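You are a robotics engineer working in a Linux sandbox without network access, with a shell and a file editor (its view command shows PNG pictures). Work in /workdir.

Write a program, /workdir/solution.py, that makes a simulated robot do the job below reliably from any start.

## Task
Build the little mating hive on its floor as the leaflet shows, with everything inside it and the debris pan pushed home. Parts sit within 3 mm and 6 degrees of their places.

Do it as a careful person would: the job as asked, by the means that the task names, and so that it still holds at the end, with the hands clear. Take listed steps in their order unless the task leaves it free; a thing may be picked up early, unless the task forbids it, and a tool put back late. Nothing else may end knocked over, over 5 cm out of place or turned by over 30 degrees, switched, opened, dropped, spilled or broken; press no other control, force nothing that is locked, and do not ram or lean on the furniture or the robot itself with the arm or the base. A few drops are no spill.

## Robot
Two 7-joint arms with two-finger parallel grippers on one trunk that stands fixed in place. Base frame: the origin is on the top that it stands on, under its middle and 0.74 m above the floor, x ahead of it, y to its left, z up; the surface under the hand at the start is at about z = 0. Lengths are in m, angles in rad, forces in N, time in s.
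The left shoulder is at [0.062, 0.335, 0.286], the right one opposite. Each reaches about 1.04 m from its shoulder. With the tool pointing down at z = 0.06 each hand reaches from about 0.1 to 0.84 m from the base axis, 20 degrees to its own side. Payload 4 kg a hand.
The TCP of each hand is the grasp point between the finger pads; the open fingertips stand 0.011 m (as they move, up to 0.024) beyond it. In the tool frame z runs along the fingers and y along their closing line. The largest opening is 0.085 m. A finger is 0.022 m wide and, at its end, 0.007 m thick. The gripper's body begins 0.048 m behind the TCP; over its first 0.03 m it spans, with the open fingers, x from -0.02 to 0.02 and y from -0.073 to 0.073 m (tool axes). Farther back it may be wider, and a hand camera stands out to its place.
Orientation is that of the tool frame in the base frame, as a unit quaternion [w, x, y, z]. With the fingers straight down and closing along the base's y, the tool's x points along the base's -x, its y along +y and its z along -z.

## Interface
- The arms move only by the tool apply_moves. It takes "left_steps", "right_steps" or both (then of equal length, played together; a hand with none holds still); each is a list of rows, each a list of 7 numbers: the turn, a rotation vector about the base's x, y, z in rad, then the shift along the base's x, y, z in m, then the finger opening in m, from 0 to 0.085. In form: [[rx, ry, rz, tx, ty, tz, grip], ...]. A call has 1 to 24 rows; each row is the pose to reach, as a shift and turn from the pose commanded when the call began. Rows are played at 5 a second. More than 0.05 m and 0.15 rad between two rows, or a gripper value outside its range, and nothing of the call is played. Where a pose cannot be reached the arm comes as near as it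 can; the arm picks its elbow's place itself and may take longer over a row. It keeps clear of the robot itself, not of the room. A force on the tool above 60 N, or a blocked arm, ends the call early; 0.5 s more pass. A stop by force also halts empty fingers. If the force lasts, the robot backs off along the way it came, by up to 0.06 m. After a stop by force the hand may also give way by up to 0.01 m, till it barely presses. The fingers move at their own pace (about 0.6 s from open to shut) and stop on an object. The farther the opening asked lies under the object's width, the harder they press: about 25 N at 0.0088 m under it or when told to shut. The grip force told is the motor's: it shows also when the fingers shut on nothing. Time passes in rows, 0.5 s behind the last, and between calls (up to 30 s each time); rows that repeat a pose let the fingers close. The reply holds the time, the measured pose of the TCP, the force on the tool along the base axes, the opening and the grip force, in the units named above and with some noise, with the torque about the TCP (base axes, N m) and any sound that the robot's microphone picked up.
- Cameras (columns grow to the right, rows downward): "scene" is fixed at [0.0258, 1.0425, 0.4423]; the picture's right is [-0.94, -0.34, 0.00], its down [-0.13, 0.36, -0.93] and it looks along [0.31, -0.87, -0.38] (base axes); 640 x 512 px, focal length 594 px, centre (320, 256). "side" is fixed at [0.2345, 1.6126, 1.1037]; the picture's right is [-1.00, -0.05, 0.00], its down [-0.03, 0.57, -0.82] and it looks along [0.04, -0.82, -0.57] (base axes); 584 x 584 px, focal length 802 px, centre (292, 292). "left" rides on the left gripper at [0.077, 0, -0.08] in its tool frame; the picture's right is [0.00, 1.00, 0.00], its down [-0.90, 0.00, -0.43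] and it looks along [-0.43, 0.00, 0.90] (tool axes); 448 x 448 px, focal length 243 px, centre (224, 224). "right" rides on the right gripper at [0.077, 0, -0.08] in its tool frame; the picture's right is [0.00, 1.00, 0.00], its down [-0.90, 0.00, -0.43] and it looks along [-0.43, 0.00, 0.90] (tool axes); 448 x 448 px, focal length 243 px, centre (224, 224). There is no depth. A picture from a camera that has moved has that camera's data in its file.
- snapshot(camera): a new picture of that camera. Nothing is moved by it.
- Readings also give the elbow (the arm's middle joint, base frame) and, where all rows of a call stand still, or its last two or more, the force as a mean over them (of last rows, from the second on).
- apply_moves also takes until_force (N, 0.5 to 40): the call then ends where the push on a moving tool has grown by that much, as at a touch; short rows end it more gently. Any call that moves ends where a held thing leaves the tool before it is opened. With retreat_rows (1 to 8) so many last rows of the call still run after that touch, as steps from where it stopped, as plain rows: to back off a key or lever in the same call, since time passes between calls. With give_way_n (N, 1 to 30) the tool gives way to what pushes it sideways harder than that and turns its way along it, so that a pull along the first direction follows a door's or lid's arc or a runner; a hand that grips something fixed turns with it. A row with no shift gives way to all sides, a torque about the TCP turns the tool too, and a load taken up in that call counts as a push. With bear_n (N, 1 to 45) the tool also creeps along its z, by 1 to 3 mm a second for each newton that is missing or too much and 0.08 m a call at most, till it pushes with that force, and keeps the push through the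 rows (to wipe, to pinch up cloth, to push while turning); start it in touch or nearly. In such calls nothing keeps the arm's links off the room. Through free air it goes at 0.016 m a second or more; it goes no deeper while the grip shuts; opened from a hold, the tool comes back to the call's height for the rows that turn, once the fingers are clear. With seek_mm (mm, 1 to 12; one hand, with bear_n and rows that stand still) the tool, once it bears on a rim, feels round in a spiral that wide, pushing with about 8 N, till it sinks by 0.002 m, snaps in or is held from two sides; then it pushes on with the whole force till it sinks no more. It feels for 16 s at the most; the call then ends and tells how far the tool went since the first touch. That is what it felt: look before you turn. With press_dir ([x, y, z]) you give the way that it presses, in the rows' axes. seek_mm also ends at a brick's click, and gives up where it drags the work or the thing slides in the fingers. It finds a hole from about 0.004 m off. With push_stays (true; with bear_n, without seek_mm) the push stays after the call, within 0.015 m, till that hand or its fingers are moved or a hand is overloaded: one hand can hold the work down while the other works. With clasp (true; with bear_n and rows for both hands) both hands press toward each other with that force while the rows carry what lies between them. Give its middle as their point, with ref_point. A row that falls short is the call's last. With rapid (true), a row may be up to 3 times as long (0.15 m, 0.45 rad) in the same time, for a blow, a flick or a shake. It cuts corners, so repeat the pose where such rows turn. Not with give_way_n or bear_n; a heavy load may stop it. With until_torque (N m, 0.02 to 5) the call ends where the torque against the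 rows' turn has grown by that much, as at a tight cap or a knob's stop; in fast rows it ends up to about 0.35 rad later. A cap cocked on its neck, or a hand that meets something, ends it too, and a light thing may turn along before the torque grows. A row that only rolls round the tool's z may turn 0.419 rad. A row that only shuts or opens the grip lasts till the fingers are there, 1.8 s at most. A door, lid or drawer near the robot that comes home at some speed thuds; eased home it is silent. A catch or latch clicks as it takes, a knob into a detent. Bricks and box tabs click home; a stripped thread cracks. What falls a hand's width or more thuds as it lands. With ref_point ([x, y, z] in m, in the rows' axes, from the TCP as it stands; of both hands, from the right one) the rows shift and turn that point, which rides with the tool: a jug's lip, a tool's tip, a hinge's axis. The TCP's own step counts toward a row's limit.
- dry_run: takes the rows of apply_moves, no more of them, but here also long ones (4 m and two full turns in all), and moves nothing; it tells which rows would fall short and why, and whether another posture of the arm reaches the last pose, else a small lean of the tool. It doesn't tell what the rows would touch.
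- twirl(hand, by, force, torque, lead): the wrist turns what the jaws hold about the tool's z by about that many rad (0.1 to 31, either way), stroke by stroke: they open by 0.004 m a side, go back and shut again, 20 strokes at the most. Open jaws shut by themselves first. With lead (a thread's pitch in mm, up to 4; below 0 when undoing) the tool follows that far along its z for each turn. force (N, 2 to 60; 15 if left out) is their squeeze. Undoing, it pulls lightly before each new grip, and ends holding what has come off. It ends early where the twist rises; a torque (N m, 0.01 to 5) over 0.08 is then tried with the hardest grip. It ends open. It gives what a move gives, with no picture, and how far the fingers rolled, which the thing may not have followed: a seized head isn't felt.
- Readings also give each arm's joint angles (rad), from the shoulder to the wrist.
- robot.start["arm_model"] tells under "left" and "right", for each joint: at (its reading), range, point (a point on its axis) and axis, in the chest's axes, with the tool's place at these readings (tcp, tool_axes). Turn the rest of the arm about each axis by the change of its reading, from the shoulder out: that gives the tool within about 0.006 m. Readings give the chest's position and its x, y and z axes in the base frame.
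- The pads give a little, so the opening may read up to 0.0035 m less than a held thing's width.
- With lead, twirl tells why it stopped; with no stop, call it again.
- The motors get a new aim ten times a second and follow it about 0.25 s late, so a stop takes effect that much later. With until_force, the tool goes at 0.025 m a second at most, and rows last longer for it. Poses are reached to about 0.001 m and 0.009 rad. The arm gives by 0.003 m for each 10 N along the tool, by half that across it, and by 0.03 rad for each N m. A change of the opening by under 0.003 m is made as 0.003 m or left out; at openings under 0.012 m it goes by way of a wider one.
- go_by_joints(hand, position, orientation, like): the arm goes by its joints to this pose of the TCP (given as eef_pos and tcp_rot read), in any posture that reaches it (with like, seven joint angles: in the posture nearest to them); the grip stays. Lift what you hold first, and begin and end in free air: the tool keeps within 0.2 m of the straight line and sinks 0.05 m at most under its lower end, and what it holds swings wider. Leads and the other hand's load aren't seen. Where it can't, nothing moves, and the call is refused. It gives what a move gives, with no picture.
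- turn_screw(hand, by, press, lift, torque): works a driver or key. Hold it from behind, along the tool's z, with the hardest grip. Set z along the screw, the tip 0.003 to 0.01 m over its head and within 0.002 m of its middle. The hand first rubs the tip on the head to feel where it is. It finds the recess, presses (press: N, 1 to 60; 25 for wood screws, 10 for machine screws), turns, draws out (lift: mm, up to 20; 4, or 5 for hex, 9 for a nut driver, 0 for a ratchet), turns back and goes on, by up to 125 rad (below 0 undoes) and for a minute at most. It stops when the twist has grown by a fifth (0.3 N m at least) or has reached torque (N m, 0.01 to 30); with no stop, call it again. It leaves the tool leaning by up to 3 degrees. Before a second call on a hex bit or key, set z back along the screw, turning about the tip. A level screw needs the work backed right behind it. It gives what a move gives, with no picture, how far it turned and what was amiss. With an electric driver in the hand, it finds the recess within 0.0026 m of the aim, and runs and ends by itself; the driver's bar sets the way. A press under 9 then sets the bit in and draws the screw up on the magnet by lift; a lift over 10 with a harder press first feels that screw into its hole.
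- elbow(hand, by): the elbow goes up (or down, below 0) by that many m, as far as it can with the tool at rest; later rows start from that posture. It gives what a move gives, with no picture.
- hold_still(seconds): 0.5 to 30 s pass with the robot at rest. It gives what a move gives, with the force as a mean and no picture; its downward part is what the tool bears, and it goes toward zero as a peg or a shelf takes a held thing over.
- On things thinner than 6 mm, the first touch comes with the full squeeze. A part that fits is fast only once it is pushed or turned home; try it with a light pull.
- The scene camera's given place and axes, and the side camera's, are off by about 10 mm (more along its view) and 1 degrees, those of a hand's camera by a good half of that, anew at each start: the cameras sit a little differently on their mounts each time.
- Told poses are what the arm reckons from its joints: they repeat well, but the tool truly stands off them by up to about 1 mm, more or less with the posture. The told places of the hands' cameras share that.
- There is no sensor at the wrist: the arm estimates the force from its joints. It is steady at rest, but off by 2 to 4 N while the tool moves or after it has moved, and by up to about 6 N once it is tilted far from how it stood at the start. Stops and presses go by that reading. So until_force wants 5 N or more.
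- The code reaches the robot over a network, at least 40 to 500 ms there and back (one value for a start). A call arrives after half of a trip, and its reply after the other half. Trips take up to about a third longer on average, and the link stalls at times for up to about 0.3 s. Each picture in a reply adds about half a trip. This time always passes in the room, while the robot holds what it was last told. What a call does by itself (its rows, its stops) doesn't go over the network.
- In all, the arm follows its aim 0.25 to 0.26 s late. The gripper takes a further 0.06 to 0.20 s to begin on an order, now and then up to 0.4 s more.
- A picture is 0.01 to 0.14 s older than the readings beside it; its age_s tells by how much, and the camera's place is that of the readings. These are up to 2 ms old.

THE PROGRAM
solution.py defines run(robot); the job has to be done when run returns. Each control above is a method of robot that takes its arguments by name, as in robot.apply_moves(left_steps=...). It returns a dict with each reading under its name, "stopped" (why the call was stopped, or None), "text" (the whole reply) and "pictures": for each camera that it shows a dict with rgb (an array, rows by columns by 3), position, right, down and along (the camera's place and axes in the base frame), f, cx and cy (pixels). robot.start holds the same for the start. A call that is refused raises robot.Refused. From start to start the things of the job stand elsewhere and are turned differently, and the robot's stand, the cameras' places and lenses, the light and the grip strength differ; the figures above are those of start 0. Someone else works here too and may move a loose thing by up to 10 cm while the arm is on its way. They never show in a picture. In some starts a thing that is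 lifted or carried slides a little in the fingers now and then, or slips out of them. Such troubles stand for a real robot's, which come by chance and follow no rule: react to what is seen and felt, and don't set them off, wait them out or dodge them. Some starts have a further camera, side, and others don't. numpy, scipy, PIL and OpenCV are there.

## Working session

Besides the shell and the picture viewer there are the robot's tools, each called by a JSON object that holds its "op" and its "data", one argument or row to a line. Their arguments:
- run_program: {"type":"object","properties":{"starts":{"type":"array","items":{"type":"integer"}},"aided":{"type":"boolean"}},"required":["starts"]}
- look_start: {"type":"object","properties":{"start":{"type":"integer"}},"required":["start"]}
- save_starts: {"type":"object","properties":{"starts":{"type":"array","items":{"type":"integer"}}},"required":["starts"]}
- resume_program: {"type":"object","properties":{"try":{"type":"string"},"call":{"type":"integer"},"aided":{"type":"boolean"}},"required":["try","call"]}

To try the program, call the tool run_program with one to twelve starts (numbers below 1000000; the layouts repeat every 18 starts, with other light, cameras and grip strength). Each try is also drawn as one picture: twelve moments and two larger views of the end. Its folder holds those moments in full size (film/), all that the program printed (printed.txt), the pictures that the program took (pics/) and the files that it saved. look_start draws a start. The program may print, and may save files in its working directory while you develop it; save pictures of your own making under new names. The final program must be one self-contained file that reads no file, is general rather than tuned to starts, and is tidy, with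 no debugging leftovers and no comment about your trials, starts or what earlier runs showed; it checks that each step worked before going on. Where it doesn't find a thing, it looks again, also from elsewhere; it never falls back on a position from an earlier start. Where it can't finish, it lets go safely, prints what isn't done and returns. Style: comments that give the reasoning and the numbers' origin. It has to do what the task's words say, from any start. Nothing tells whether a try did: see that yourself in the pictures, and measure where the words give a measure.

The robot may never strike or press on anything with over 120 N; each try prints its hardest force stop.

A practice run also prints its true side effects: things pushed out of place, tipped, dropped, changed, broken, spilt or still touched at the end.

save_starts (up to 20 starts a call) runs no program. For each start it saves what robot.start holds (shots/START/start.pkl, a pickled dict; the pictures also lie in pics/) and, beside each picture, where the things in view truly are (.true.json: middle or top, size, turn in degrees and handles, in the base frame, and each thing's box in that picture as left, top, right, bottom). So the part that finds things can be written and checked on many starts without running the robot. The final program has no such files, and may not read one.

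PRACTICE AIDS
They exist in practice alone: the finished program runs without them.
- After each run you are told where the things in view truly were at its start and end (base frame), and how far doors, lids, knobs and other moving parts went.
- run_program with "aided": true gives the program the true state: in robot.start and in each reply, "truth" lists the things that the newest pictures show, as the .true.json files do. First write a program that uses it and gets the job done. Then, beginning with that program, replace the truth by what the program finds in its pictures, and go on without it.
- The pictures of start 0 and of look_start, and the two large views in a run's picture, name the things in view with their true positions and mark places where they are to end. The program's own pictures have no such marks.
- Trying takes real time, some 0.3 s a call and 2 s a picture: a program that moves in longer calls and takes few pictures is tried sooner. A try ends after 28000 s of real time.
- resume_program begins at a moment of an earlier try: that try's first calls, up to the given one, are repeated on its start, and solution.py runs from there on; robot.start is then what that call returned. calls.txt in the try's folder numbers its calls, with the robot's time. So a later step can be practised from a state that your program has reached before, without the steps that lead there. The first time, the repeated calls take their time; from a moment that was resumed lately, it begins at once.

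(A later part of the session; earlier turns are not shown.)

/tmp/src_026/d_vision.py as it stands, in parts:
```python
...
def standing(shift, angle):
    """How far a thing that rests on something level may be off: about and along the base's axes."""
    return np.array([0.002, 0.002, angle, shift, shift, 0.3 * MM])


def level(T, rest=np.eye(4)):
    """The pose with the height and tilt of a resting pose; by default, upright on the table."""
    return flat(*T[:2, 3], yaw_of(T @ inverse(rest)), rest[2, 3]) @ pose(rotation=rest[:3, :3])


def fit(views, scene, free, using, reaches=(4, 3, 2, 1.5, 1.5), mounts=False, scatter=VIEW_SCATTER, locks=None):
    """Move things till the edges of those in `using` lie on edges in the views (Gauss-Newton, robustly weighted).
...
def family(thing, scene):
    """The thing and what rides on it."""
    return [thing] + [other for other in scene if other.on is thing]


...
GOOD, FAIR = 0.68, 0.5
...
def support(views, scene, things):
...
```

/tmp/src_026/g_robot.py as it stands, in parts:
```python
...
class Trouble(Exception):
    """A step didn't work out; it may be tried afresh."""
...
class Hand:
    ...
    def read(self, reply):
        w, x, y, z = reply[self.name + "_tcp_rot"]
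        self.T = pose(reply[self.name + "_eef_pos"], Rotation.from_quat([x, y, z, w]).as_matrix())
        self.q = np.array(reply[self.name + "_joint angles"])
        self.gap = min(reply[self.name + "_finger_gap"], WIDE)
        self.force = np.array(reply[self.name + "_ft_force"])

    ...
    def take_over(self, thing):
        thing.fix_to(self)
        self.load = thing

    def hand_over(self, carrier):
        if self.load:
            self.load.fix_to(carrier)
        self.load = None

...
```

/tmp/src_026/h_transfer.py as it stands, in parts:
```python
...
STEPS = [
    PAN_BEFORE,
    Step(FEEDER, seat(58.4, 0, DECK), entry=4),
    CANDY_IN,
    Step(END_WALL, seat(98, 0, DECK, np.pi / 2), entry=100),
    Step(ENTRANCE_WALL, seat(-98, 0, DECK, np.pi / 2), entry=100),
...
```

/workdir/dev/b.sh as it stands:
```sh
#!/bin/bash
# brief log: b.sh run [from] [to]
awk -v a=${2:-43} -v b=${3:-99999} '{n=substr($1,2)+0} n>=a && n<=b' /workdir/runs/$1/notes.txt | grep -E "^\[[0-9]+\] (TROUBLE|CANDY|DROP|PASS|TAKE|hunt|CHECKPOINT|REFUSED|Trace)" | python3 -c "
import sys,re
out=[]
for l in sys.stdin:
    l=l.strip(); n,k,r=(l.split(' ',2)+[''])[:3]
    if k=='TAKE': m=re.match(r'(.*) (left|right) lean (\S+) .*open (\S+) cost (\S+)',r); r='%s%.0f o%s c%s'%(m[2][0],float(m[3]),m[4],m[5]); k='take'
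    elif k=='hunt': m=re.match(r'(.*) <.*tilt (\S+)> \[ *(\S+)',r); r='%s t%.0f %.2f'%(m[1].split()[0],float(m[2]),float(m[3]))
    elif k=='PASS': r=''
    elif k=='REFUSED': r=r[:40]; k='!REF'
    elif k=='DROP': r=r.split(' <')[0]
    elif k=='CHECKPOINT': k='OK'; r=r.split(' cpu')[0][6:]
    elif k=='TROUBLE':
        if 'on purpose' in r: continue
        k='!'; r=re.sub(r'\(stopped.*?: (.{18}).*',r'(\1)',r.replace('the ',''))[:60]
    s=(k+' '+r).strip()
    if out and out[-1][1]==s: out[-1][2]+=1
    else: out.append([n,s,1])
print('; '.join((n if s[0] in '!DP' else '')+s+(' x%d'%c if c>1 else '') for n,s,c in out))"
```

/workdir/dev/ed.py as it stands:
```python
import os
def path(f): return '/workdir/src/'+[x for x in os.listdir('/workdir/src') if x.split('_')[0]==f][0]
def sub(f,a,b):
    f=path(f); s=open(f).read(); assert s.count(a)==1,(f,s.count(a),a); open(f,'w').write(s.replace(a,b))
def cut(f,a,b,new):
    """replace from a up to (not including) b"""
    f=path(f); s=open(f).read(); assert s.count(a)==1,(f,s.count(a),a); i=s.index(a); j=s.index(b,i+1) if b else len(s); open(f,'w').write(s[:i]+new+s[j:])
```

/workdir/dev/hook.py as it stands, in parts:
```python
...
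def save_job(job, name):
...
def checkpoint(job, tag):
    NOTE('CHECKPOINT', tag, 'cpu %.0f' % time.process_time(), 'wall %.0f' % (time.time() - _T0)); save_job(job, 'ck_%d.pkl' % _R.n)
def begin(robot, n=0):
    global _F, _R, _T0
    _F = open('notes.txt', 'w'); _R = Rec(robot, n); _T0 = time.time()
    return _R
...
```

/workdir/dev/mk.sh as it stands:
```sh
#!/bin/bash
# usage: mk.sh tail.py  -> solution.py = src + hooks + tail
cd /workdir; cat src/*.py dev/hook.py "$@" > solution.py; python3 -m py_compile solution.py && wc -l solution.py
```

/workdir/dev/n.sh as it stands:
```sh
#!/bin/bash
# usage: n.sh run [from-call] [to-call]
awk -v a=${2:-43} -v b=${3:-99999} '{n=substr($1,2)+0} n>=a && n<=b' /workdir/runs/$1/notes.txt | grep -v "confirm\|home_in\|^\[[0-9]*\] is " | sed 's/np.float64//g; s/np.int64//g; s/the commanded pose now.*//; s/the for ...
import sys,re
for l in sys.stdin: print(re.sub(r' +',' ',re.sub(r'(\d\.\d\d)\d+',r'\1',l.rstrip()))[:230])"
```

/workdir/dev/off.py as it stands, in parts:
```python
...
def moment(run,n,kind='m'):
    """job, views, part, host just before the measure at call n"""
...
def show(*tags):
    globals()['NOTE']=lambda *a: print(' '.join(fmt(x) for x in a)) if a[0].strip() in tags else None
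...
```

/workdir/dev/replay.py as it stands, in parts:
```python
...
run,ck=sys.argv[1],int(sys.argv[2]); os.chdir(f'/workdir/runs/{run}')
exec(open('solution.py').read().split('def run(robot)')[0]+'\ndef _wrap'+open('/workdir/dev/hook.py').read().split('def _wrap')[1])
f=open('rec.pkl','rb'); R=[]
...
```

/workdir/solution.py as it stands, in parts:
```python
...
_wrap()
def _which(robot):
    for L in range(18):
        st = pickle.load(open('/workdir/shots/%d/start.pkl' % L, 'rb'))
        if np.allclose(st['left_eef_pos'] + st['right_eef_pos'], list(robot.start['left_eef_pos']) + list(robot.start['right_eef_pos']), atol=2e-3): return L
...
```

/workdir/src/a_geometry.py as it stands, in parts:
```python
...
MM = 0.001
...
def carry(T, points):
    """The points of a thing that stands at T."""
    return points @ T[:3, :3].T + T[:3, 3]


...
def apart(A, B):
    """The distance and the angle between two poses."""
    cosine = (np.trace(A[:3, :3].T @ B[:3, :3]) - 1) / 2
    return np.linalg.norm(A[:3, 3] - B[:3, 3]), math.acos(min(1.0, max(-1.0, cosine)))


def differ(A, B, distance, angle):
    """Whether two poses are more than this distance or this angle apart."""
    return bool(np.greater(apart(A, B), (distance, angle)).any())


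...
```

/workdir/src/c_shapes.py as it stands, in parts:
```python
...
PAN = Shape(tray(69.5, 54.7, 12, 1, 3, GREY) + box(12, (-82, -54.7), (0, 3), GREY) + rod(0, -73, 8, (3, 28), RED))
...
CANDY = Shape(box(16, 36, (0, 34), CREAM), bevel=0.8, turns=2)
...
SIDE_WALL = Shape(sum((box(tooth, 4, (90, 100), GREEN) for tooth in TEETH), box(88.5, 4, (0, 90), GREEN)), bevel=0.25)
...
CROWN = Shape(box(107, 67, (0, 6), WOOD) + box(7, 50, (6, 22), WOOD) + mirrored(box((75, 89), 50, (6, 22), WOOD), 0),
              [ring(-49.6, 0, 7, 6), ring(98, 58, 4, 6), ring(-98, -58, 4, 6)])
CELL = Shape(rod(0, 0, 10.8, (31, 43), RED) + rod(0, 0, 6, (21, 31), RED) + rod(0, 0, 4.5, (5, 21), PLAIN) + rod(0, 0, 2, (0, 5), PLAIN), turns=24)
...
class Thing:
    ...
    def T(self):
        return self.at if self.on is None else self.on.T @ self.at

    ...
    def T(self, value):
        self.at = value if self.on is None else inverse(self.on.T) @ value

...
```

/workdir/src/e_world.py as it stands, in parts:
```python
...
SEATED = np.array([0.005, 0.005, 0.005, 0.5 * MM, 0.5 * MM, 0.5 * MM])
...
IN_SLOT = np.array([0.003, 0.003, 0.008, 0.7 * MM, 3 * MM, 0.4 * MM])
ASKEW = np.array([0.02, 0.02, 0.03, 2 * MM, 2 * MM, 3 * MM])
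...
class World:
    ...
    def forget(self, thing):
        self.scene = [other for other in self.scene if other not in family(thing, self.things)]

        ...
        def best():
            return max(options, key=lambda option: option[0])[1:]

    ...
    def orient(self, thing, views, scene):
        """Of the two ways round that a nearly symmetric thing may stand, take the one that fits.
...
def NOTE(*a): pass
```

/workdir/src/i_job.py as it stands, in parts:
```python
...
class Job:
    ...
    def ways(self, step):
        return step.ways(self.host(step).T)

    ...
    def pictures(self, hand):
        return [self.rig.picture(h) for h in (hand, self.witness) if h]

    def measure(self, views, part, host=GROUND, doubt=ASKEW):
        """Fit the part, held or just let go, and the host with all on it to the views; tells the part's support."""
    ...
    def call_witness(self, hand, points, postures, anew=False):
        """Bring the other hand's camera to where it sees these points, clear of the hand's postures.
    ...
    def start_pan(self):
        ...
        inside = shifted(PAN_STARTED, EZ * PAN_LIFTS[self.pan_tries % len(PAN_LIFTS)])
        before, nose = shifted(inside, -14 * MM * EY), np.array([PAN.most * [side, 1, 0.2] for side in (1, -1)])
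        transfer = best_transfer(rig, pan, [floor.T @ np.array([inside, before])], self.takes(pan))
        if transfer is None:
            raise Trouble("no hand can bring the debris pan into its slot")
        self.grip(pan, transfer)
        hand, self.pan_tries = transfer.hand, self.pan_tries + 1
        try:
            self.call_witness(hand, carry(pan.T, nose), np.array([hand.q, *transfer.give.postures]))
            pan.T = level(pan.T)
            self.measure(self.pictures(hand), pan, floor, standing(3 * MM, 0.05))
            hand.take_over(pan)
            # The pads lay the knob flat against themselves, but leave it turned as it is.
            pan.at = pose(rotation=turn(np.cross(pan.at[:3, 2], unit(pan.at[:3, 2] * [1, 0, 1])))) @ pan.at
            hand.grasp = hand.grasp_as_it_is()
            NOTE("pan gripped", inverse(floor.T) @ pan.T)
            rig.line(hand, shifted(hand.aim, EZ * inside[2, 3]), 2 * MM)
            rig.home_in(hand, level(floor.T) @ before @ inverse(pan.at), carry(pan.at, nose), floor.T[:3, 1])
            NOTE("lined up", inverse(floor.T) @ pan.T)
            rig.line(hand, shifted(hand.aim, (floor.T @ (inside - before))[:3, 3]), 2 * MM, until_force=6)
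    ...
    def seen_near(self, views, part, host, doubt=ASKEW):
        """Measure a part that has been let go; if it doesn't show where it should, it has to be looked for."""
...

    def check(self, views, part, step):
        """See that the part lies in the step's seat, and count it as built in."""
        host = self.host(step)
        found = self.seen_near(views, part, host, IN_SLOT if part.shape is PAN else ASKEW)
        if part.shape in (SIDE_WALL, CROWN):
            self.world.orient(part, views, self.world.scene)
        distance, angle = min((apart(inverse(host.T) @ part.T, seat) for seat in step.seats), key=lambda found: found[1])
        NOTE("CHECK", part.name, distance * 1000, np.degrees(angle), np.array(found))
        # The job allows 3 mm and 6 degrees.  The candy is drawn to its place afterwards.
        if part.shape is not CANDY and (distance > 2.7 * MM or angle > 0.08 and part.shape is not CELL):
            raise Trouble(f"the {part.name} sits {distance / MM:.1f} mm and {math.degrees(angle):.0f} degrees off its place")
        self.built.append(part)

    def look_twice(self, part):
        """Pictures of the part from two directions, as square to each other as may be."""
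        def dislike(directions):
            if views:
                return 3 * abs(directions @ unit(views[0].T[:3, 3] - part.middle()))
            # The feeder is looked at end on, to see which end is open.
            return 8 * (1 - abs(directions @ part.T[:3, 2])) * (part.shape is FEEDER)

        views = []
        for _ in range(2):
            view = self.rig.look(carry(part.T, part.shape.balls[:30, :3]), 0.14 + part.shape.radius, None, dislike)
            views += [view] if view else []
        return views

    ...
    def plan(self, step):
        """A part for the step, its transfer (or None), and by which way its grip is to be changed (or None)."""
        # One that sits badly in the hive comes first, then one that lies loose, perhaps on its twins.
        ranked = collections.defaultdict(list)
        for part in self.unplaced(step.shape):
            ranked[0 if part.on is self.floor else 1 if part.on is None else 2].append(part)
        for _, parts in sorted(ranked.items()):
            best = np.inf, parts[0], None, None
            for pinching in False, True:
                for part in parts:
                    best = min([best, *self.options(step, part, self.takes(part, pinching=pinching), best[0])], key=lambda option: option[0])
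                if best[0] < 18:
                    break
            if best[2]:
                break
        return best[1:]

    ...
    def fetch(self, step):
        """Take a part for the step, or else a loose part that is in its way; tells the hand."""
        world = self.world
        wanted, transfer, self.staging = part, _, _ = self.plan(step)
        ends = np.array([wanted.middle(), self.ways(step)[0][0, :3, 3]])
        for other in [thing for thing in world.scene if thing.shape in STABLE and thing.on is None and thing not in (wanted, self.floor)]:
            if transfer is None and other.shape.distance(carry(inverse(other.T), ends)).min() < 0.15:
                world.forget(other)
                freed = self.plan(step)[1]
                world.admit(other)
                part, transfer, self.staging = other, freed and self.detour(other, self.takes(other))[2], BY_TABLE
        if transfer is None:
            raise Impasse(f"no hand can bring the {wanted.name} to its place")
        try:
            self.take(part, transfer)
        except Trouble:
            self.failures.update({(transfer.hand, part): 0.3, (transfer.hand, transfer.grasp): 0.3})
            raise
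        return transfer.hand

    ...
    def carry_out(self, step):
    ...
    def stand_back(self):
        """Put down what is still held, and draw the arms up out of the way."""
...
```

```bash
cd /workdir; cat > /tmp/e.py <<'E'
exec(open('/workdir/dev/ed.py').read())
cut('i','''    def check(self, views''','''    def look_twice''','''    def check(self, views, part, step):
        """See that the part lies in the step's seat, and count it as built in."""
        def astray():
            # The job allows 3 mm and 6 degrees.  The candy is drawn to its place afterwards.
            return part.shape is not CANDY and differ(part.T, seat, 2.7 * MM, np.pi if part.shape is CELL else 0.08)

        world, host = self.world, self.host(step)
        found = self.seen_near(views, part, host, IN_SLOT if part.shape is PAN else ASKEW)
        if part.shape in (SIDE_WALL, CROWN):
            world.orient(part, views, world.scene)
        seat, fitted = min(host.T @ np.array(step.seats), key=lambda at: apart(part.T, at)[1]), part.T
        NOTE("CHECK", part.name, apart(fitted, seat)[0] * 1000, np.degrees(apart(fitted, seat)[1]), np.array(found))
        if astray() and not differ(fitted, seat, 0.02, 0.2):
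            # The fit may have settled on the neighbours' edges, and surely has if it lies under the seat.
            part.T, sunk = seat, fitted[2, 3] < seat[2, 3] - 2 * MM
            fit(views, world.scene, {part: 2 * SEATED}, family(host.on or host, world.scene), (2.5, 2, 1.5, 1.5))
            NOTE("   as seated", support(views, world.scene, [part]).score, apart(part.T, seat)[0] * 1000)
            if support(views, world.scene, [part]).score < (FAIR if sunk else found.score - 0.03):
                part.T = fitted
        if astray():
            distance, angle = apart(part.T, seat)
            raise Trouble(f"the {part.name} sits {distance / MM:.1f} mm and {math.degrees(angle):.0f} degrees off its place")
        self.built.append(part)

''')
sub('i','''            self.call_witness(hand, carry(pan.T, nose), np.array([hand.q, *transfer.give.postures]))
            pan.T = level(pan.T)
            self.measure(self.pictures(hand), pan, floor, standing(3 * MM, 0.05))
''','''            # A hand with a load isn't sent out of the other's way; but the pan is measured as lying on the table.
            hand.take_over(pan)
            self.call_witness(hand, carry(pan.T, nose), np.array([hand.q, *transfer.give.postures]))
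            hand.hand_over(None)
            pan.T = level(pan.T)
            self.seen_near(self.pictures(hand), pan, floor, standing(3 * MM, 0.05))
''')
sub('i','''            self.failures.update({(transfer.hand, part): 0.3, (transfer.hand, transfer.grasp): 0.3})
            raise
''','''            self.failures.update({(transfer.hand, part): 0.3, (transfer.hand, transfer.grasp): 0.3, part: 1})
            # A loose part that fails again may not lie as it is thought to: it is looked at from all round.
            if part.on is None and self.failures[part] % 2 == 0:
                world.forget(part)
            raise
''')
sub('i','''            if best[2]:
                break
        return best[1:]''','''            # Nothing else goes into a seat that has a part in it.
            if best[2] or any(math.dist(part.T[:3, 3], self.ways(step)[0][0, :3, 3]) < 0.02 for part in parts):
                break
        return best[1:]''')
E
python3 /tmp/e.py; grep -n "def differ" -A4 src/a_geometry.py; cat > /tmp/a.py <<'E'
exec(open('/workdir/dev/off.py').read())
import re
show('CHECK','as seated')
for run,ns in (('026_start8',(531,540,961,969,1003,1034,1083,1089,1098)),('026_start10',(810,)),('026_start15',(829,)),('026_start16',(613,)),('023_start10',(253,))):
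    for n in ns:
        job,V,part,host=moment(run,n)
        try: job.check(V,part,STEPS[len(job.built)]); print(run,n,'ok')
        except Trouble as t: print(run,n,t)
E
python3 /tmp/a.py
```

```text
95:def differ(A, B, distance, angle):
96-    """Whether two poses are more than this distance or this angle apart."""
97-    return bool(np.greater(apart(A, B), (distance, angle)).any())
98-
99-
CHECK entrance block 9.81 0.329 [0.564 0.572 0.486 128]
   as seated 0.619 0.217
026_start8 531 ok
CHECK entrance block 3.56 1.14 [0.566 0.579 0.479 216]
   as seated 0.705 0.25
026_start8 540 ok
CHECK frame 8.32 0.639 [0.794 0.794 0.97 470]
   as seated 0.857 0.83
026_start8 961 ok
CHECK frame 12.9 1.02 [0.614 0.614 0.904 1.04e+03]
   as seated 0.826 1.07
026_start8 969 ok
CHECK frame 9.5 1.2 [0.579 0.579 0.886 950]
   as seated 0.846 1.02
026_start8 1003 ok
CHECK frame 5.8 3.24 [0.56 0.56 0.782 786]
   as seated 0.771 0.894
026_start8 1034 ok
CHECK frame 7.63 1.36 [0.788 0.788 0.995 568]
   as seated 0.906 0.67
026_start8 1083 ok
CHECK frame 8.3 1.48 [0.682 0.682 0.884 730]
   as seated 0.812 0.928
026_start8 1089 ok
CHECK frame 12.1 2.55 [0.626 0.626 0.782 830]
   as seated 0.687 1.17
026_start8 1098 ok
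CHECK frame 2.89 0.571 [0.8 0.8 0.874 518]
   as seated 0.678 1.26
026_start10 810 the frame sits 2.9 mm and 1 degrees off its place
CHECK crown board 5 0.472 [0.801 0.801 0.874 3.04e+03]
   as seated 0.407 2.7
026_start15 829 the crown board sits 5.0 mm and 0 degrees off its place
CHECK frame 6.28 1.45 [0.821 0.821 0.912 500]
   as seated 0.874 1.06
026_start16 613 ok
CHECK end wall 4.45 0.397 [0.735 0.735 0.616 498]
   as seated 0.7 0.753
023_start10 253 the end wall sits 4.4 mm and 0 degrees off its place
```

```bash
cd /workdir; cp dev/tail.py dev/tail_old.py; cat > dev/tail.py <<'E'
class _Over(Exception): pass
def run(robot):
    r = begin(robot, 0)
    persist = Job.recover
    def recover(s):
        if r.n > 1500: raise _Over('too many calls')
        persist(s)
    Job.recover = recover
    try:
        job = Job(r); job.persist(job.survey)
        for t in job.world.scene: NOTE('is', t.name, t.T)
        for h in job.rig.hands: NOTE(h.name, h.camera.error * 1000)
        checkpoint(job, 'survey')
        for step in STEPS:
            job.carry_out(step)
            checkpoint(job, 'after ' + job.built[-1].name)
        print('DONE', len(job.built))
    except Exception as e:
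        NOTE(traceback.format_exc()); print('FAILED', e)
        save_job(job, 'fail.pkl')
    try: job.stand_back()
    except Exception as e: NOTE(traceback.format_exc())
E
python3 - <<'E'
s=open('/workdir/dev/hook.py').read(); i=s.index('def _which'); open('/workdir/dev/hook_old.py','w').write(s); open('/workdir/dev/hook.py','w').write(s[:i])
E
dev/mk.sh dev/tail.py; cp -r src /tmp/src_027; df -h /workdir | tail -1; du -sh runs
```

```text
3194 solution.py
/dev/vda        252G  5.2G   77G   7% /
2.8G	runs
Traceback (most recent call last):
  File "<stdin>", line 1, in <module>
ValueError: substring not found
```

{"op": "run_program", "data": {
  "starts": [36,37,41,27,31,35,38],
  "aided": true
}}

```text
start 36: the program ran to its end; ended at 1662 s after 819 calls; force stops 0; side effects: none; picture: runs/027_start36/film.png
truly, at the start (base frame, m): hive floor middle [0.215, 0.003, 0.067], turned -96.0 degrees; debris pan middle [0.434, -0.05, 0.014], turned -172.0 degrees; notched side wall middle [0.294, 0.271, 0.058], turned -73.0 degrees; notched side wall middle [0.336, 0.284, 0.058], turned -73.0 degrees; entrance wall middle [0.209, 0.245, 0.058], turned -73.0 degrees; end wall middle [0.252, 0.258, 0.058], turned -73.0 degrees; wax frame middle [0.268, -0.276, 0.051], turned -95.0 degrees; wax frame middle [0.272, -0.23, 0.051], turned -95.0 degrees; wax frame middle [0.276, -0.184, 0.051], turned -95.0 degrees; queen excluder middle [0.264, -0.322, 0.057], turned -95.0 degrees; feeder middle [0.419, -0.348, 0.04], turned -87.0 degrees; bee candy middle [0.148, -0.403, 0.017], turned 115.0 degrees; crown board middle [0.516, 0.369, 0.011], turned -78.0 degrees; queen cell middle [0.207, 0.49, 0.022], turned -45.0 degrees; entrance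 block middle [0.387, 0.61, 0.012], turned -5.0 degrees; hive roof middle [0.454, -0.533, 0.029], turned -177.0 degrees
truly, at the end (base frame, m): hive floor middle [0.383, 0.097, 0.067], turned 15.0 degrees; debris pan middle [0.405, 0.08, 0.018], turned 15.0 degrees; notched side wall middle [0.384, 0.158, 0.076], turned 15.0 degrees; notched side wall middle [0.413, 0.046, 0.076], turned 15.0 degrees; entrance wall middle [0.304, 0.076, 0.076], turned 105.0 degrees; end wall middle [0.494, 0.126, 0.076], turned -75.0 degrees; wax frame middle [0.335, 0.084, 0.082], turned 14.0 degrees; wax frame middle [0.367, 0.092, 0.082], turned 15.0 degrees; wax frame middle [0.398, 0.1, 0.082], turned 15.0 degrees; queen excluder middle [0.422, 0.108, 0.076], turned 15.0 degrees; feeder middle [0.455, 0.117, 0.066], turned 15.0 degrees; bee candy middle [0.456, 0.117, 0.047], turned 13.0 degrees; crown board middle [0.399, 0.101, 0.137], turned 15.0 degrees; queen cell middle [0.351, 0.088, 0.124], turned -84.0 degrees; entrance block middle [0.292, 0.073, 0.038], turned -165.0 degrees; hive roof middle [0.398, 0.1, 0.147], turned 15.0 degrees
DONE 15

start 37: the program ran to its end; ended at 1627 s after 832 calls; force stops 0; side effects: none; picture: runs/027_start37/film.png
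truly, at the start (base frame, m): hive floor middle [0.243, 0.09, 0.067], turned 87.0 degrees; debris pan middle [0.448, 0.322, 0.014], turned -95.0 degrees; notched side wall middle [0.264, 0.388, 0.058], turned -94.0 degrees; notched side wall middle [0.308, 0.385, 0.058], turned -94.0 degrees; entrance wall middle [0.176, 0.394, 0.058], turned -94.0 degrees; end wall middle [0.22, 0.391, 0.058], turned -94.0 degrees; wax frame middle [0.231, -0.194, 0.051], turned -97.0 degrees; wax frame middle [0.237, -0.148, 0.051], turned -97.0 degrees; wax frame middle [0.243, -0.103, 0.051], turned -97.0 degrees; queen excluder middle [0.226, -0.24, 0.057], turned -97.0 degrees; feeder middle [0.404, -0.157, 0.04], turned -4.0 degrees; bee candy middle [0.026, -0.139, 0.017], turned 146.0 degrees; crown board middle [0.417, 0.634, 0.011], turned 85.0 degrees; queen cell middle [0.395, 0.429, 0.022], turned 115.0 degrees; entrance block middle [0.205, 0.581, 0.012], turned -60.0 degrees; hive roof middle [0.53, -0.422, 0.029], turned -108.0 degrees
truly, at the end (base frame, m): hive floor middle [0.242, 0.09, 0.067], turned 87.0 degrees; debris pan middle [0.265, 0.106, 0.018], turned 87.0 degrees; notched side wall middle [0.301, 0.103, 0.076], turned 87.0 degrees; notched side wall middle [0.185, 0.109, 0.076], turned 87.0 degrees; entrance wall middle [0.237, 0.008, 0.076], turned 177.0 degrees; end wall middle [0.247, 0.204, 0.076], turned -3.0 degrees; wax frame middle [0.239, 0.04, 0.082], turned 87.0 degrees; wax frame middle [0.24, 0.073, 0.082], turned 87.0 degrees; wax frame middle [0.242, 0.106, 0.082], turned 87.0 degrees; queen excluder middle [0.244, 0.13, 0.076], turned 87.0 degrees; feeder middle [0.245, 0.164, 0.066], turned 86.0 degrees; bee candy middle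 [0.245, 0.164, 0.047], turned -96.0 degrees; crown board middle [0.243, 0.107, 0.137], turned 87.0 degrees; queen cell middle [0.24, 0.057, 0.124], turned 56.0 degrees; entrance block middle [0.236, -0.004, 0.038], turned 87.0 degrees; hive roof middle [0.244, 0.106, 0.147], turned -93.0 degrees
DONE 15

start 41: the program ran to its end; ended at 1893 s after 860 calls; force stops 0; side effects: none; picture: runs/027_start41/film.png
truly, at the start (base frame, m): hive floor middle [0.225, -0.116, 0.067], turned 96.0 degrees; debris pan middle [0.486, -0.08, 0.014], turned -86.0 degrees; notched side wall middle [0.224, 0.146, 0.058], turned -101.0 degrees; notched side wall middle [0.267, 0.138, 0.058], turned -101.0 degrees; entrance wall middle [0.137, 0.162, 0.058], turned -101.0 degrees; end wall middle [0.181, 0.154, 0.058], turned -101.0 degrees; wax frame middle [0.232, -0.373, 0.051], turned -90.0 degrees; wax frame middle [0.232, -0.327, 0.051], turned -90.0 degrees; wax frame middle [0.232, -0.281, 0.051], turned -90.0 degrees; queen excluder middle [0.232, -0.419, 0.057], turned -90.0 degrees; feeder middle [0.434, -0.397, 0.04], turned 77.0 degrees; bee candy middle [0.07, -0.205, 0.017], turned 161.0 degrees; crown board middle [0.532, 0.288, 0.011], turned -143.0 degrees; queen cell middle [0.187, 0.387, 0.022], turned 73.0 degrees; entrance block middle [0.22, 0.525, 0.012], turned 2.0 degrees; hive roof middle [0.447, -0.657, 0.029], turned -2.0 degrees
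truly, at the end (base frame, m): hive floor middle [0.223, -0.116, 0.067], turned 96.0 degrees; debris pan middle [0.244, -0.095, 0.018], turned 96.0 degrees; notched side wall middle [0.279, -0.093, 0.076], turned 96.0 degrees; notched side wall middle [0.164, -0.106, 0.076], turned 96.0 degrees; entrance wall middle [0.232, -0.196, 0.076], turned 6.0 degrees; end wall middle [0.211, -0.002, 0.076], turned 6.0 degrees; wax frame middle [0.225, -0.133, 0.082], turned -84.0 degrees; wax frame middle [0.228, -0.165, 0.082], turned -84.0 degrees; wax frame middle [0.222, -0.099, 0.082], turned -84.0 degrees; queen excluder middle [0.219, -0.076, 0.076], turned -84.0 degrees; feeder middle [0.216, -0.042, 0.066], turned -84.0 degrees; bee candy middle [0.217, -0.043, 0.047], turned -84.0 degrees; crown board middle [0.222, -0.1, 0.137], turned 96.0 degrees; entrance block middle [0.232, -0.208, 0.038], turned -84.0 degrees; hive roof middle [0.222, -0.099, 0.147], turned 96.0 degrees
DONE 15

start 27: the program ran to its end; ended at 1893 s after 943 calls; force stops 0; side effects: none; picture: runs/027_start27/film.png
truly, at the start (base frame, m): hive floor middle [0.213, 0.01, 0.067], turned 96.0 degrees; debris pan middle [0.403, -0.046, 0.014], turned -164.0 degrees; notched side wall middle [0.237, 0.291, 0.058], turned -92.0 degrees; notched side wall middle [0.281, 0.289, 0.058], turned -92.0 degrees; entrance wall middle [0.149, 0.294, 0.058], turned -92.0 degrees; end wall middle [0.193, 0.292, 0.058], turned -92.0 degrees; wax frame middle [0.236, -0.284, 0.051], turned -92.0 degrees; wax frame middle [0.238, -0.238, 0.051], turned -92.0 degrees; wax frame middle [0.239, -0.192, 0.051], turned -92.0 degrees; queen excluder middle [0.234, -0.33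, 0.057], turned -92.0 degrees; feeder middle [0.433, -0.246, 0.04], turned -73.0 degrees; bee candy middle [0.377, -0.335, 0.017], turned -109.0 degrees; crown board middle [0.386, 0.548, 0.011], turned 142.0 degrees; queen cell middle [0.508, 0.377, 0.022], turned 67.0 degrees; entrance block middle [0.062, 0.43, 0.012], turned 21.0 degrees; hive roof middle [0.476, -0.514, 0.029], turned 137.0 degrees
truly, at the end (base frame, m): hive floor middle [0.212, 0.009, 0.067], turned 96.0 degrees; debris pan middle [0.232, 0.029, 0.018], turned 96.0 degrees; notched side wall middle [0.153, 0.019, 0.076], turned 96.0 degrees; notched side wall middle [0.268, 0.032, 0.076], turned 96.0 degrees; entrance wall middle [0.221, -0.071, 0.076], turned 6.0 degrees; end wall middle [0.199, 0.124, 0.076], turned 6.0 degrees; wax frame middle [0.214, -0.007, 0.082], turned -84.0 degrees; wax frame middle [0.21, 0.026, 0.082], turned 96.0 degrees; wax frame middle [0.218, -0.04, 0.082], turned -84.0 degrees; queen excluder middle [0.207, 0.05, 0.076], turned -84.0 degrees; feeder middle [0.203, 0.082, 0.066], turned 96.0 degrees; bee candy middle [0.203, 0.083, 0.047], turned 99.0 degrees; crown board middle [0.209, 0.027, 0.137], turned 96.0 degrees; queen cell middle [0.214, -0.023, 0.124], turned -5.0 degrees; entrance block middle [0.221, -0.084, 0.038], turned -84.0 degrees; hive roof middle [0.21, 0.025, 0.147], turned 96.0 degrees
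DONE 15

start 31: the program ran to its end; ended at 1604 s after 856 calls; force stops 0; side effects: none; picture: runs/027_start31/film.png
truly, at the start (base frame, m): hive floor middle [0.206, -0.236, 0.067], turned 90.0 degrees; debris pan middle [0.412, -0.239, 0.014], turned -88.0 degrees; notched side wall middle [0.2, 0.026, 0.058], turned -85.0 degrees; notched side wall middle [0.244, 0.03, 0.058], turned -85.0 degrees; entrance wall middle [0.113, 0.018, 0.058], turned -85.0 degrees; end wall middle [0.157, 0.022, 0.058], turned -85.0 degrees; wax frame middle [0.254, -0.491, 0.051], turned -92.0 degrees; wax frame middle [0.256, -0.445, 0.051], turned -92.0 degrees; wax frame middle [0.258, -0.399, 0.051], turned -92.0 degrees; queen excluder middle [0.252, -0.537, 0.057], turned -92.0 degrees; feeder middle [-0.002, -0.522, 0.04], turned -152.0 degrees; bee candy middle [0.183, -0.744, 0.017], turned 134.0 degrees; crown board middle [0.256, 0.287, 0.011], turned -94.0 degrees; queen cell middle [0.392, -0.094, 0.022], turned -116.0 degrees; entrance block middle [0.131, 0.236, 0.012], turned -29.0 degrees; hive roof middle [0.457, -0.718, 0.029], turned 49.0 degrees
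truly, at the end (base frame, m): hive floor middle [0.441, 0.022, 0.067], turned 180.0 degrees; debris pan middle [0.425, 0.044, 0.018], turned 180.0 degrees; notched side wall middle [0.425, 0.08, 0.076], turned 180.0 degrees; notched side wall middle [0.425, -0.036, 0.076], turned 180.0 degrees; entrance wall middle [0.522, 0.021, 0.076], turned -90.0 degrees; end wall middle [0.327, 0.022, 0.076], turned -90.0 degrees; wax frame middle [0.425, 0.021, 0.082], turned 0.0 degrees; wax frame middle [0.458, 0.022, 0.082], turned 180.0 degrees; wax frame middle [0.49, 0.021, 0.082], turned -180.0 degrees; queen excluder middle [0.4, 0.021, 0.076], turned -180.0 degrees; feeder middle [0.366, 0.021, 0.066], turned 180.0 degrees; bee candy middle [0.366, 0.021, 0.047], turned 1.0 degrees; crown board middle [0.424, 0.021, 0.137], turned -180.0 degrees; queen cell middle [0.474, 0.021, 0.124], turned -58.0 degrees; entrance block middle [0.533, 0.022, 0.038], turned 0.0 degrees; hive roof middle [0.424, 0.022, 0.147], turned 0.0 degrees
DONE 15

start 35: the program ran to its end; ended at 1756 s after 823 calls; force stops 0; side effects: none; picture: runs/027_start35/film.png
truly, at the start (base frame, m): hive floor middle [0.253, 0.039, 0.067], turned 72.0 degrees; debris pan middle [0.491, 0.179, 0.014], turned 172.0 degrees; notched side wall middle [0.276, 0.292, 0.058], turned -89.0 degrees; notched side wall middle [0.32, 0.293, 0.058], turned -89.0 degrees; entrance wall middle [0.188, 0.291, 0.058], turned -89.0 degrees; end wall middle [0.232, 0.292, 0.058], turned -89.0 degrees; wax frame middle [0.296, -0.261, 0.051], turned -89.0 degrees; wax frame middle [0.295, -0.215, 0.051], turned -89.0 degrees; wax frame middle [0.294, -0.169, 0.051], turned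 -89.0 degrees; queen excluder middle [0.296, -0.307, 0.057], turned -89.0 degrees; feeder middle [0.113, -0.487, 0.04], turned -133.0 degrees; bee candy middle [0.217, -0.549, 0.017], turned -34.0 degrees; crown board middle [0.491, 0.392, 0.011], turned 91.0 degrees; queen cell middle [0.333, 0.519, 0.022], turned -154.0 degrees; entrance block middle [0.186, 0.52, 0.012], turned 24.0 degrees; hive roof middle [0.468, -0.509, 0.029], turned -106.0 degrees
truly, at the end (base frame, m): hive floor middle [0.251, 0.039, 0.067], turned 72.0 degrees; debris pan middle [0.277, 0.047, 0.018], turned 72.0 degrees; notched side wall middle [0.201, 0.073, 0.076], turned 72.0 degrees; notched side wall middle [0.311, 0.037, 0.076], turned 72.0 degrees; entrance wall middle [0.226, -0.038, 0.076], turned 162.0 degrees; end wall middle [0.286, 0.149, 0.076], turned -18.0 degrees; wax frame middle [0.236, -0.008, 0.082], turned 72.0 degrees; wax frame middle [0.245, 0.024, 0.082], turned 72.0 degrees; wax frame middle [0.256, 0.055, 0.082], turned 72.0 degrees; queen excluder middle [0.263, 0.078, 0.076], turned 71.0 degrees; feeder middle [0.274, 0.111, 0.066], turned 72.0 degrees; bee candy middle [0.274, 0.109, 0.047], turned -105.0 degrees; crown board middle [0.257, 0.055, 0.137], turned 72.0 degrees; queen cell middle [0.241, 0.009, 0.124], turned 32.0 degrees; entrance block middle [0.222, -0.05, 0.038], turned -108.0 degrees; hive roof middle [0.255, 0.054, 0.147], turned -108.0 degrees
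DONE 15

start 38: the program ran to its end; ended at 1835 s after 897 calls; force stops 0; side effects: none; picture: runs/027_start38/film.png
truly, at the start (base frame, m): hive floor middle [0.217, 0.03, 0.067], turned 172.0 degrees; debris pan middle [0.433, 0.214, 0.014], turned -5.0 degrees; notched side wall middle [0.262, 0.276, 0.058], turned -94.0 degrees; notched side wall middle [0.305, 0.272, 0.058], turned -94.0 degrees; entrance wall middle [0.174, 0.282, 0.058], turned -94.0 degrees; end wall middle [0.218, 0.279, 0.058], turned -94.0 degrees; wax frame middle [0.261, -0.216, 0.051], turned -78.0 degrees; wax frame middle [0.251, -0.171, 0.051], turned -78.0 degrees; wax frame middle [0.241, -0.126, 0.051], turned -78.0 degrees; queen excluder middle [0.271, -0.261, 0.057], turned -78.0 degrees; feeder middle [0.195, -0.509, 0.04], turned -108.0 degrees; bee candy middle [0.261, -0.407, 0.017], turned 70.0 degrees; crown board middle [0.372, 0.547, 0.011], turned -42.0 degrees; queen cell middle [0.435, 0.392, 0.022], turned 7.0 degrees; entrance block middle [0.051, 0.443, 0.012], turned -59.0 degrees; hive roof middle [0.472, -0.459, 0.029], turned 96.0 degrees
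truly, at the end (base frame, m): hive floor middle [0.363, -0.012, 0.067], turned 150.0 degrees; debris pan middle [0.36, 0.016, 0.018], turned 150.0 degrees; notched side wall middle [0.32, -0.054, 0.076], turned 150.0 degrees; notched side wall middle [0.378, 0.047, 0.076], turned 150.0 degrees; entrance wall middle [0.433, -0.052, 0.076], turned -120.0 degrees; end wall middle [0.264, 0.046, 0.076], turned -120.0 degrees; wax frame middle [0.406, -0.036, 0.082], turned 150.0 degrees; wax frame middle [0.378, -0.02, 0.082], turned 150.0 degrees; wax frame middle [0.349, -0.004, 0.082], turned 150.0 degrees; queen excluder middle [0.329, 0.008, 0.076], turned -30.0 degrees; feeder middle [0.3, 0.026, 0.066], turned 150.0 degrees; bee candy middle [0.301, 0.026, 0.047], turned 150.0 degrees; crown board middle [0.349, -0.003, 0.137], turned 150.0 degrees; queen cell middle [0.445, 0.04, 0.022], turned -20.0 degrees; entrance block middle [0.445, -0.058, 0.038], turned 150.0 degrees; hive roof middle [0.472, -0.459, 0.029], turned 96.0 degrees
FAILED no hand can bring the queen cell to its place
```

```bash
cd /workdir; for s in 36 37 41 27 31 35 38; do echo "== $s"; dev/b.sh 027_start$s | cut -c1-2500; done; dev/n.sh 027_start38 830 900 | cut -c1-200 | sed 's/in hand.*base \[[^]]*\]//'
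```

```text
== 36
OK; take l0 o49 c0.0596; take l0 o24 c1.42; take l0 o40 c0.039; OK debris pan; take r0 o69 c0.181; OK feeder; take l12 o56 c6.72; CANDY [ 0.5 -1.5  2. ]; OK candy; take r0 o32 c0.967; OK end wall; take r0 o32 c0.131; OK entrance wall; take r0 o32 c0.0795; OK side wall; take r12 o32 c0.362; OK side wall; take r12 o30 c0.894; OK excluder; take l12 o74 c1.89; OK entrance block; take l0 o42 c2.47; OK frame; take l0 o42 c1.26; OK frame; take l0 o42 c1.29; OK frame; take l0 o38 c0.119; OK crown board; take l12 o45.6 c0.916; OK queen cell; take r0 o38 c0.205; OK roof
== 37
OK; take l0 o40 c0.165; take r0 o40 c0.0387; OK debris pan; take r0 o69 c0.131; OK feeder; take l0 o56 c1.06; CANDY [-2.   0.5  2. ]; [229]! candy lay 2.1 mm off feeder's middle; CANDY [ 0. -1.  2.]; OK candy; take r12 o32 c2.4; OK end wall; take l24 o32 c2.94; OK entrance wall; take l12 o32 c1.04; OK side wall; take l12 o32 c1.33; OK side wall; take l0 o30 c0.307; OK excluder; take l12 o74 c1.98; OK entrance block; take l0 o42 c1.94; OK frame; take l0 o42 c1.23; OK frame; take l0 o42 c1.31; OK frame; take l0 o38 c0.242; OK crown board; take l0 o45.6 c0.185; [712]! queen cell isn't where it was; hunt queen t0 0.84; hunt queen t0 0.82; take l0 o45.6 c0.479; OK queen cell; take r0 o38 c0.195; OK roof
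== 41
OK; take l0 o40 c0.0984; take l0 o40 c0.0399; OK debris pan; take r0 o69 c0.18; [166]!REF go_by_joints it found no way there; noth x3; OK feeder; take l12 o85 c3.05; CANDY [-4.  -0.5  2. ]; [256]! candy lay 4.0 mm off feeder's middle; CANDY [ 0.5 -0.5  2. ]; OK candy; take r0 o32 c0.928; OK end wall; take r12 o32 c0.663; OK entrance wall; take l0 o32 c0.34; OK side wall; take r0 o32 c0.126; OK side wall; take r12 o30 c1.2; OK excluder; take l12 o74 c2.13; OK entrance block; take l0 o42 c2.94; OK frame; take r12 o42 c2.4; OK frame; take r12 o42 c2.72; OK frame; take l0 o38 c0.16; OK crown board; take r24 o45.6 c1.58; OK queen cell; take r0 o38 c0.254; [802]! hand met something on its way to roof; take r0 o38 c0.554; OK roof
== 27
take r0 o40 c0.042; OK debris pan; take r0 o69 c0.157; OK feeder; take r0 o56 c0.622; CANDY [1. 1. 2.]; OK candy; take r0 o32 c2.33; OK end wall; take r12 o32 c3.39; OK entrance wall; take r0 o32 c0.192; OK side wall; take r12 o32 c0.404; OK side wall; take l0 o30 c1.17; [427]!REF go_by_joints it found no way there; noth x3; OK excluder; take l36 o36 c3.72; take l12 o74 c1.73; OK entrance block; take l0 o42 c2.24; [547]! frame didn't come up; take l0 o42 c2.27; OK frame; take l0 o42 c1.5; [621]! frame didn't come up; take l0 o42 c1.56; OK frame; take r12 o42 c1.84; OK frame; take l0 o38 c0.241; OK crown board; take l0 o45.6 c0.179; [831]! queen cell slid in jaws; take l0 o45.6 c0.479; OK queen cell; take r0 o38 c0.225; OK roof
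== 31
OK; take l0 o49 c0.0716; take l0 o40 c0.211; [79]! debris pan has moved; take l0 o40 c0.871; take r0 o40 c0.0393; OK debris pan; take r12 o69 c1.45; OK feeder; take r0 o56 c0.739; CANDY [-0.  2.  2.]; [274]! candy lay 2.0 mm off feeder's middle; CANDY [0.5 0.5 2. ]; OK candy; take r0 o32 c0.857; OK end wall; take r0 o32 c0.557; OK entrance wall; take r0 o32 c0.076; OK side wall; take r0 o32 c0.107; OK side wall; take r0 o30 c0.48; OK excluder; take r12 o58 c4.6; OK entrance block; take r0 o42 c2.86; OK frame; take r12 o42 c1.91; OK frame; take r12 o42 c2.02; [670]!REF go_by_joints it found no way there; noth; OK frame; take r0 o38 c0.119; OK crown board; take l12 o45.6 c0.344; OK queen cell; take r0 o38 c0.218; OK roof
== 35
take l0 o40 c0.0421; OK debris pan; take r24 o69 c1.94; OK feeder; take r0 o56 c1.87; CANDY [ 1. -0.  2.]; OK candy; take r0 o32 c1.01; OK end wall; take r0 o32 c1.71; OK entrance wall; take r0 o32 c0.519; OK side wall; take r12 o32 c0.404; OK side wall; take r12 o30 c0.703; OK excluder; take l12 o74 c2.33; OK entrance block; take l0 o42 c2.79; OK frame; take l0 o42 c1.25; OK frame; take l0 o42 c1.32; OK frame; take l0 o38 c0.161; OK crown board; take l0 o45.6 c0.238; OK queen cell; take r0 o38 c0.218; OK roof
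== 38
OK; take r0 o49 c0.0495; take l0 o40 c0.0872; [82]! debris pan didn't come up; hunt debris t0 0.75; hunt debris t0 0.71; take r0 o40 c0.0875; take r0 o40 c0.0383; [179]! debris pan isn't where it was let go; take r0 o40 c0.0365; OK debris pan; take r12 o69 c0.979; OK feeder; take l12 o85 c3.28; CANDY [ 2. -1.  2.]; [357]! candy lay 2.2 mm off feeder's middle; CANDY [1.  1.5 2. ]; [369]! candy lay 1.8 mm off feeder's middle; CANDY [ 1.  -0.5  2. ]; OK candy; take r0 o32 c0.805; OK end wall; take r12 o32 c2.11; OK entrance wall; take r0 o32 c0.174; OK side wall; take r0 o32 c0.246; OK side wall; take l0 o30 c0.18; OK excluder; take l24 o74 c5.32; OK entrance block; take l0 o42 c1.52; OK frame; take l0 o42 c1.2; OK frame; take l0 o42 c1.31; OK frame; take l0 o38 c0.212; OK crown board; take l0 o45.6 c0.15; [871]! left arm was stopped on its way (held thing left to); hunt queen t0 0.68; hunt queen t0 0.51; [893]! no hand can bring queen cell to its place x3; Traceback (most recent call last):
[834] witness [153.47 90.20 349.57]
[836] measure crown board <-0.4 0.0 138.2 yaw 0.12 tilt 0.22>  [ 0.68 0.68 0.68 4096. ] [ 0.73 0.73 0.85 3890. ] [(0.64), (0.76), (0.8)]
[843] lined up 0 <0.0 0.8 138.6 yaw 0.12 tilt 0.19>
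[848] measure crown board <0.2 0.3 128.3 yaw 0.06 tilt 0.32>  [ 0.66 0.66 0.71 2540. ] [ 0.73 0.73 0.88 2080. ] [(0.63), (0.8)]
[848] entered False 5.09 [-0.6 -0.6 -1.8]
[849] seated 7.74 <-0.4 0.3 126.1 yaw 0.06 tilt 0.09> [-0.6 -1.6 1.3]
[856] measure crown board <0.6 0.6 127.0 yaw 0.01 tilt 0.09>  [ 0.74 0.74 0.73 3274. ] [ 0.74 0.74 0.82 1866. ] [(0.72), (0.78)]
[856] orient crown board 38.7 -22.4
[856] CHECK crown board 1.3 0.08 [ 0.74 0.74 0.73 3274. ]
[856] CHECKPOINT after crown board cpu 302 wall 2589
[856] TAKE queen cell left lean 0 [ 0. 0. 58.70] [-0. -1. -0.] open 45.6 cost 0.15
[866] gap 21.6 of 21.6
[870] measure queen cell <432.1 391.0 149.3 yaw 0.34 tilt 1.54>  [ 0.61 0.61 0.92 154. ] [0. 0. 0. 0.] [(0.62)]
[870] lifted 0.82 1.61 80 60
[871] stopped go_by_joints stopped (left hand): the held thing left the tool; the commanded pose is now the measured one
[871] TROUBLE the left arm was stopped on its way (stopped (left hand): the held thing left the tool; the commanded pose is now the measured one)
[884] hunt queen cell <444.2 40.2 43.1 yaw -82.74 tilt 0.01> [ 0.68 0.68 0.87 586. ]
[893] hunt queen cell <444.5 40.0 43.1 yaw 138.65 tilt 0.01> [ 0.50 0.50 0.88 960. ]
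[893] TROUBLE no hand can bring the queen cell to its place
[893] TROUBLE no hand can bring the queen cell to its place
[893] TROUBLE no hand can bring the queen cell to its place
[893] Traceback (most recent call last):
```

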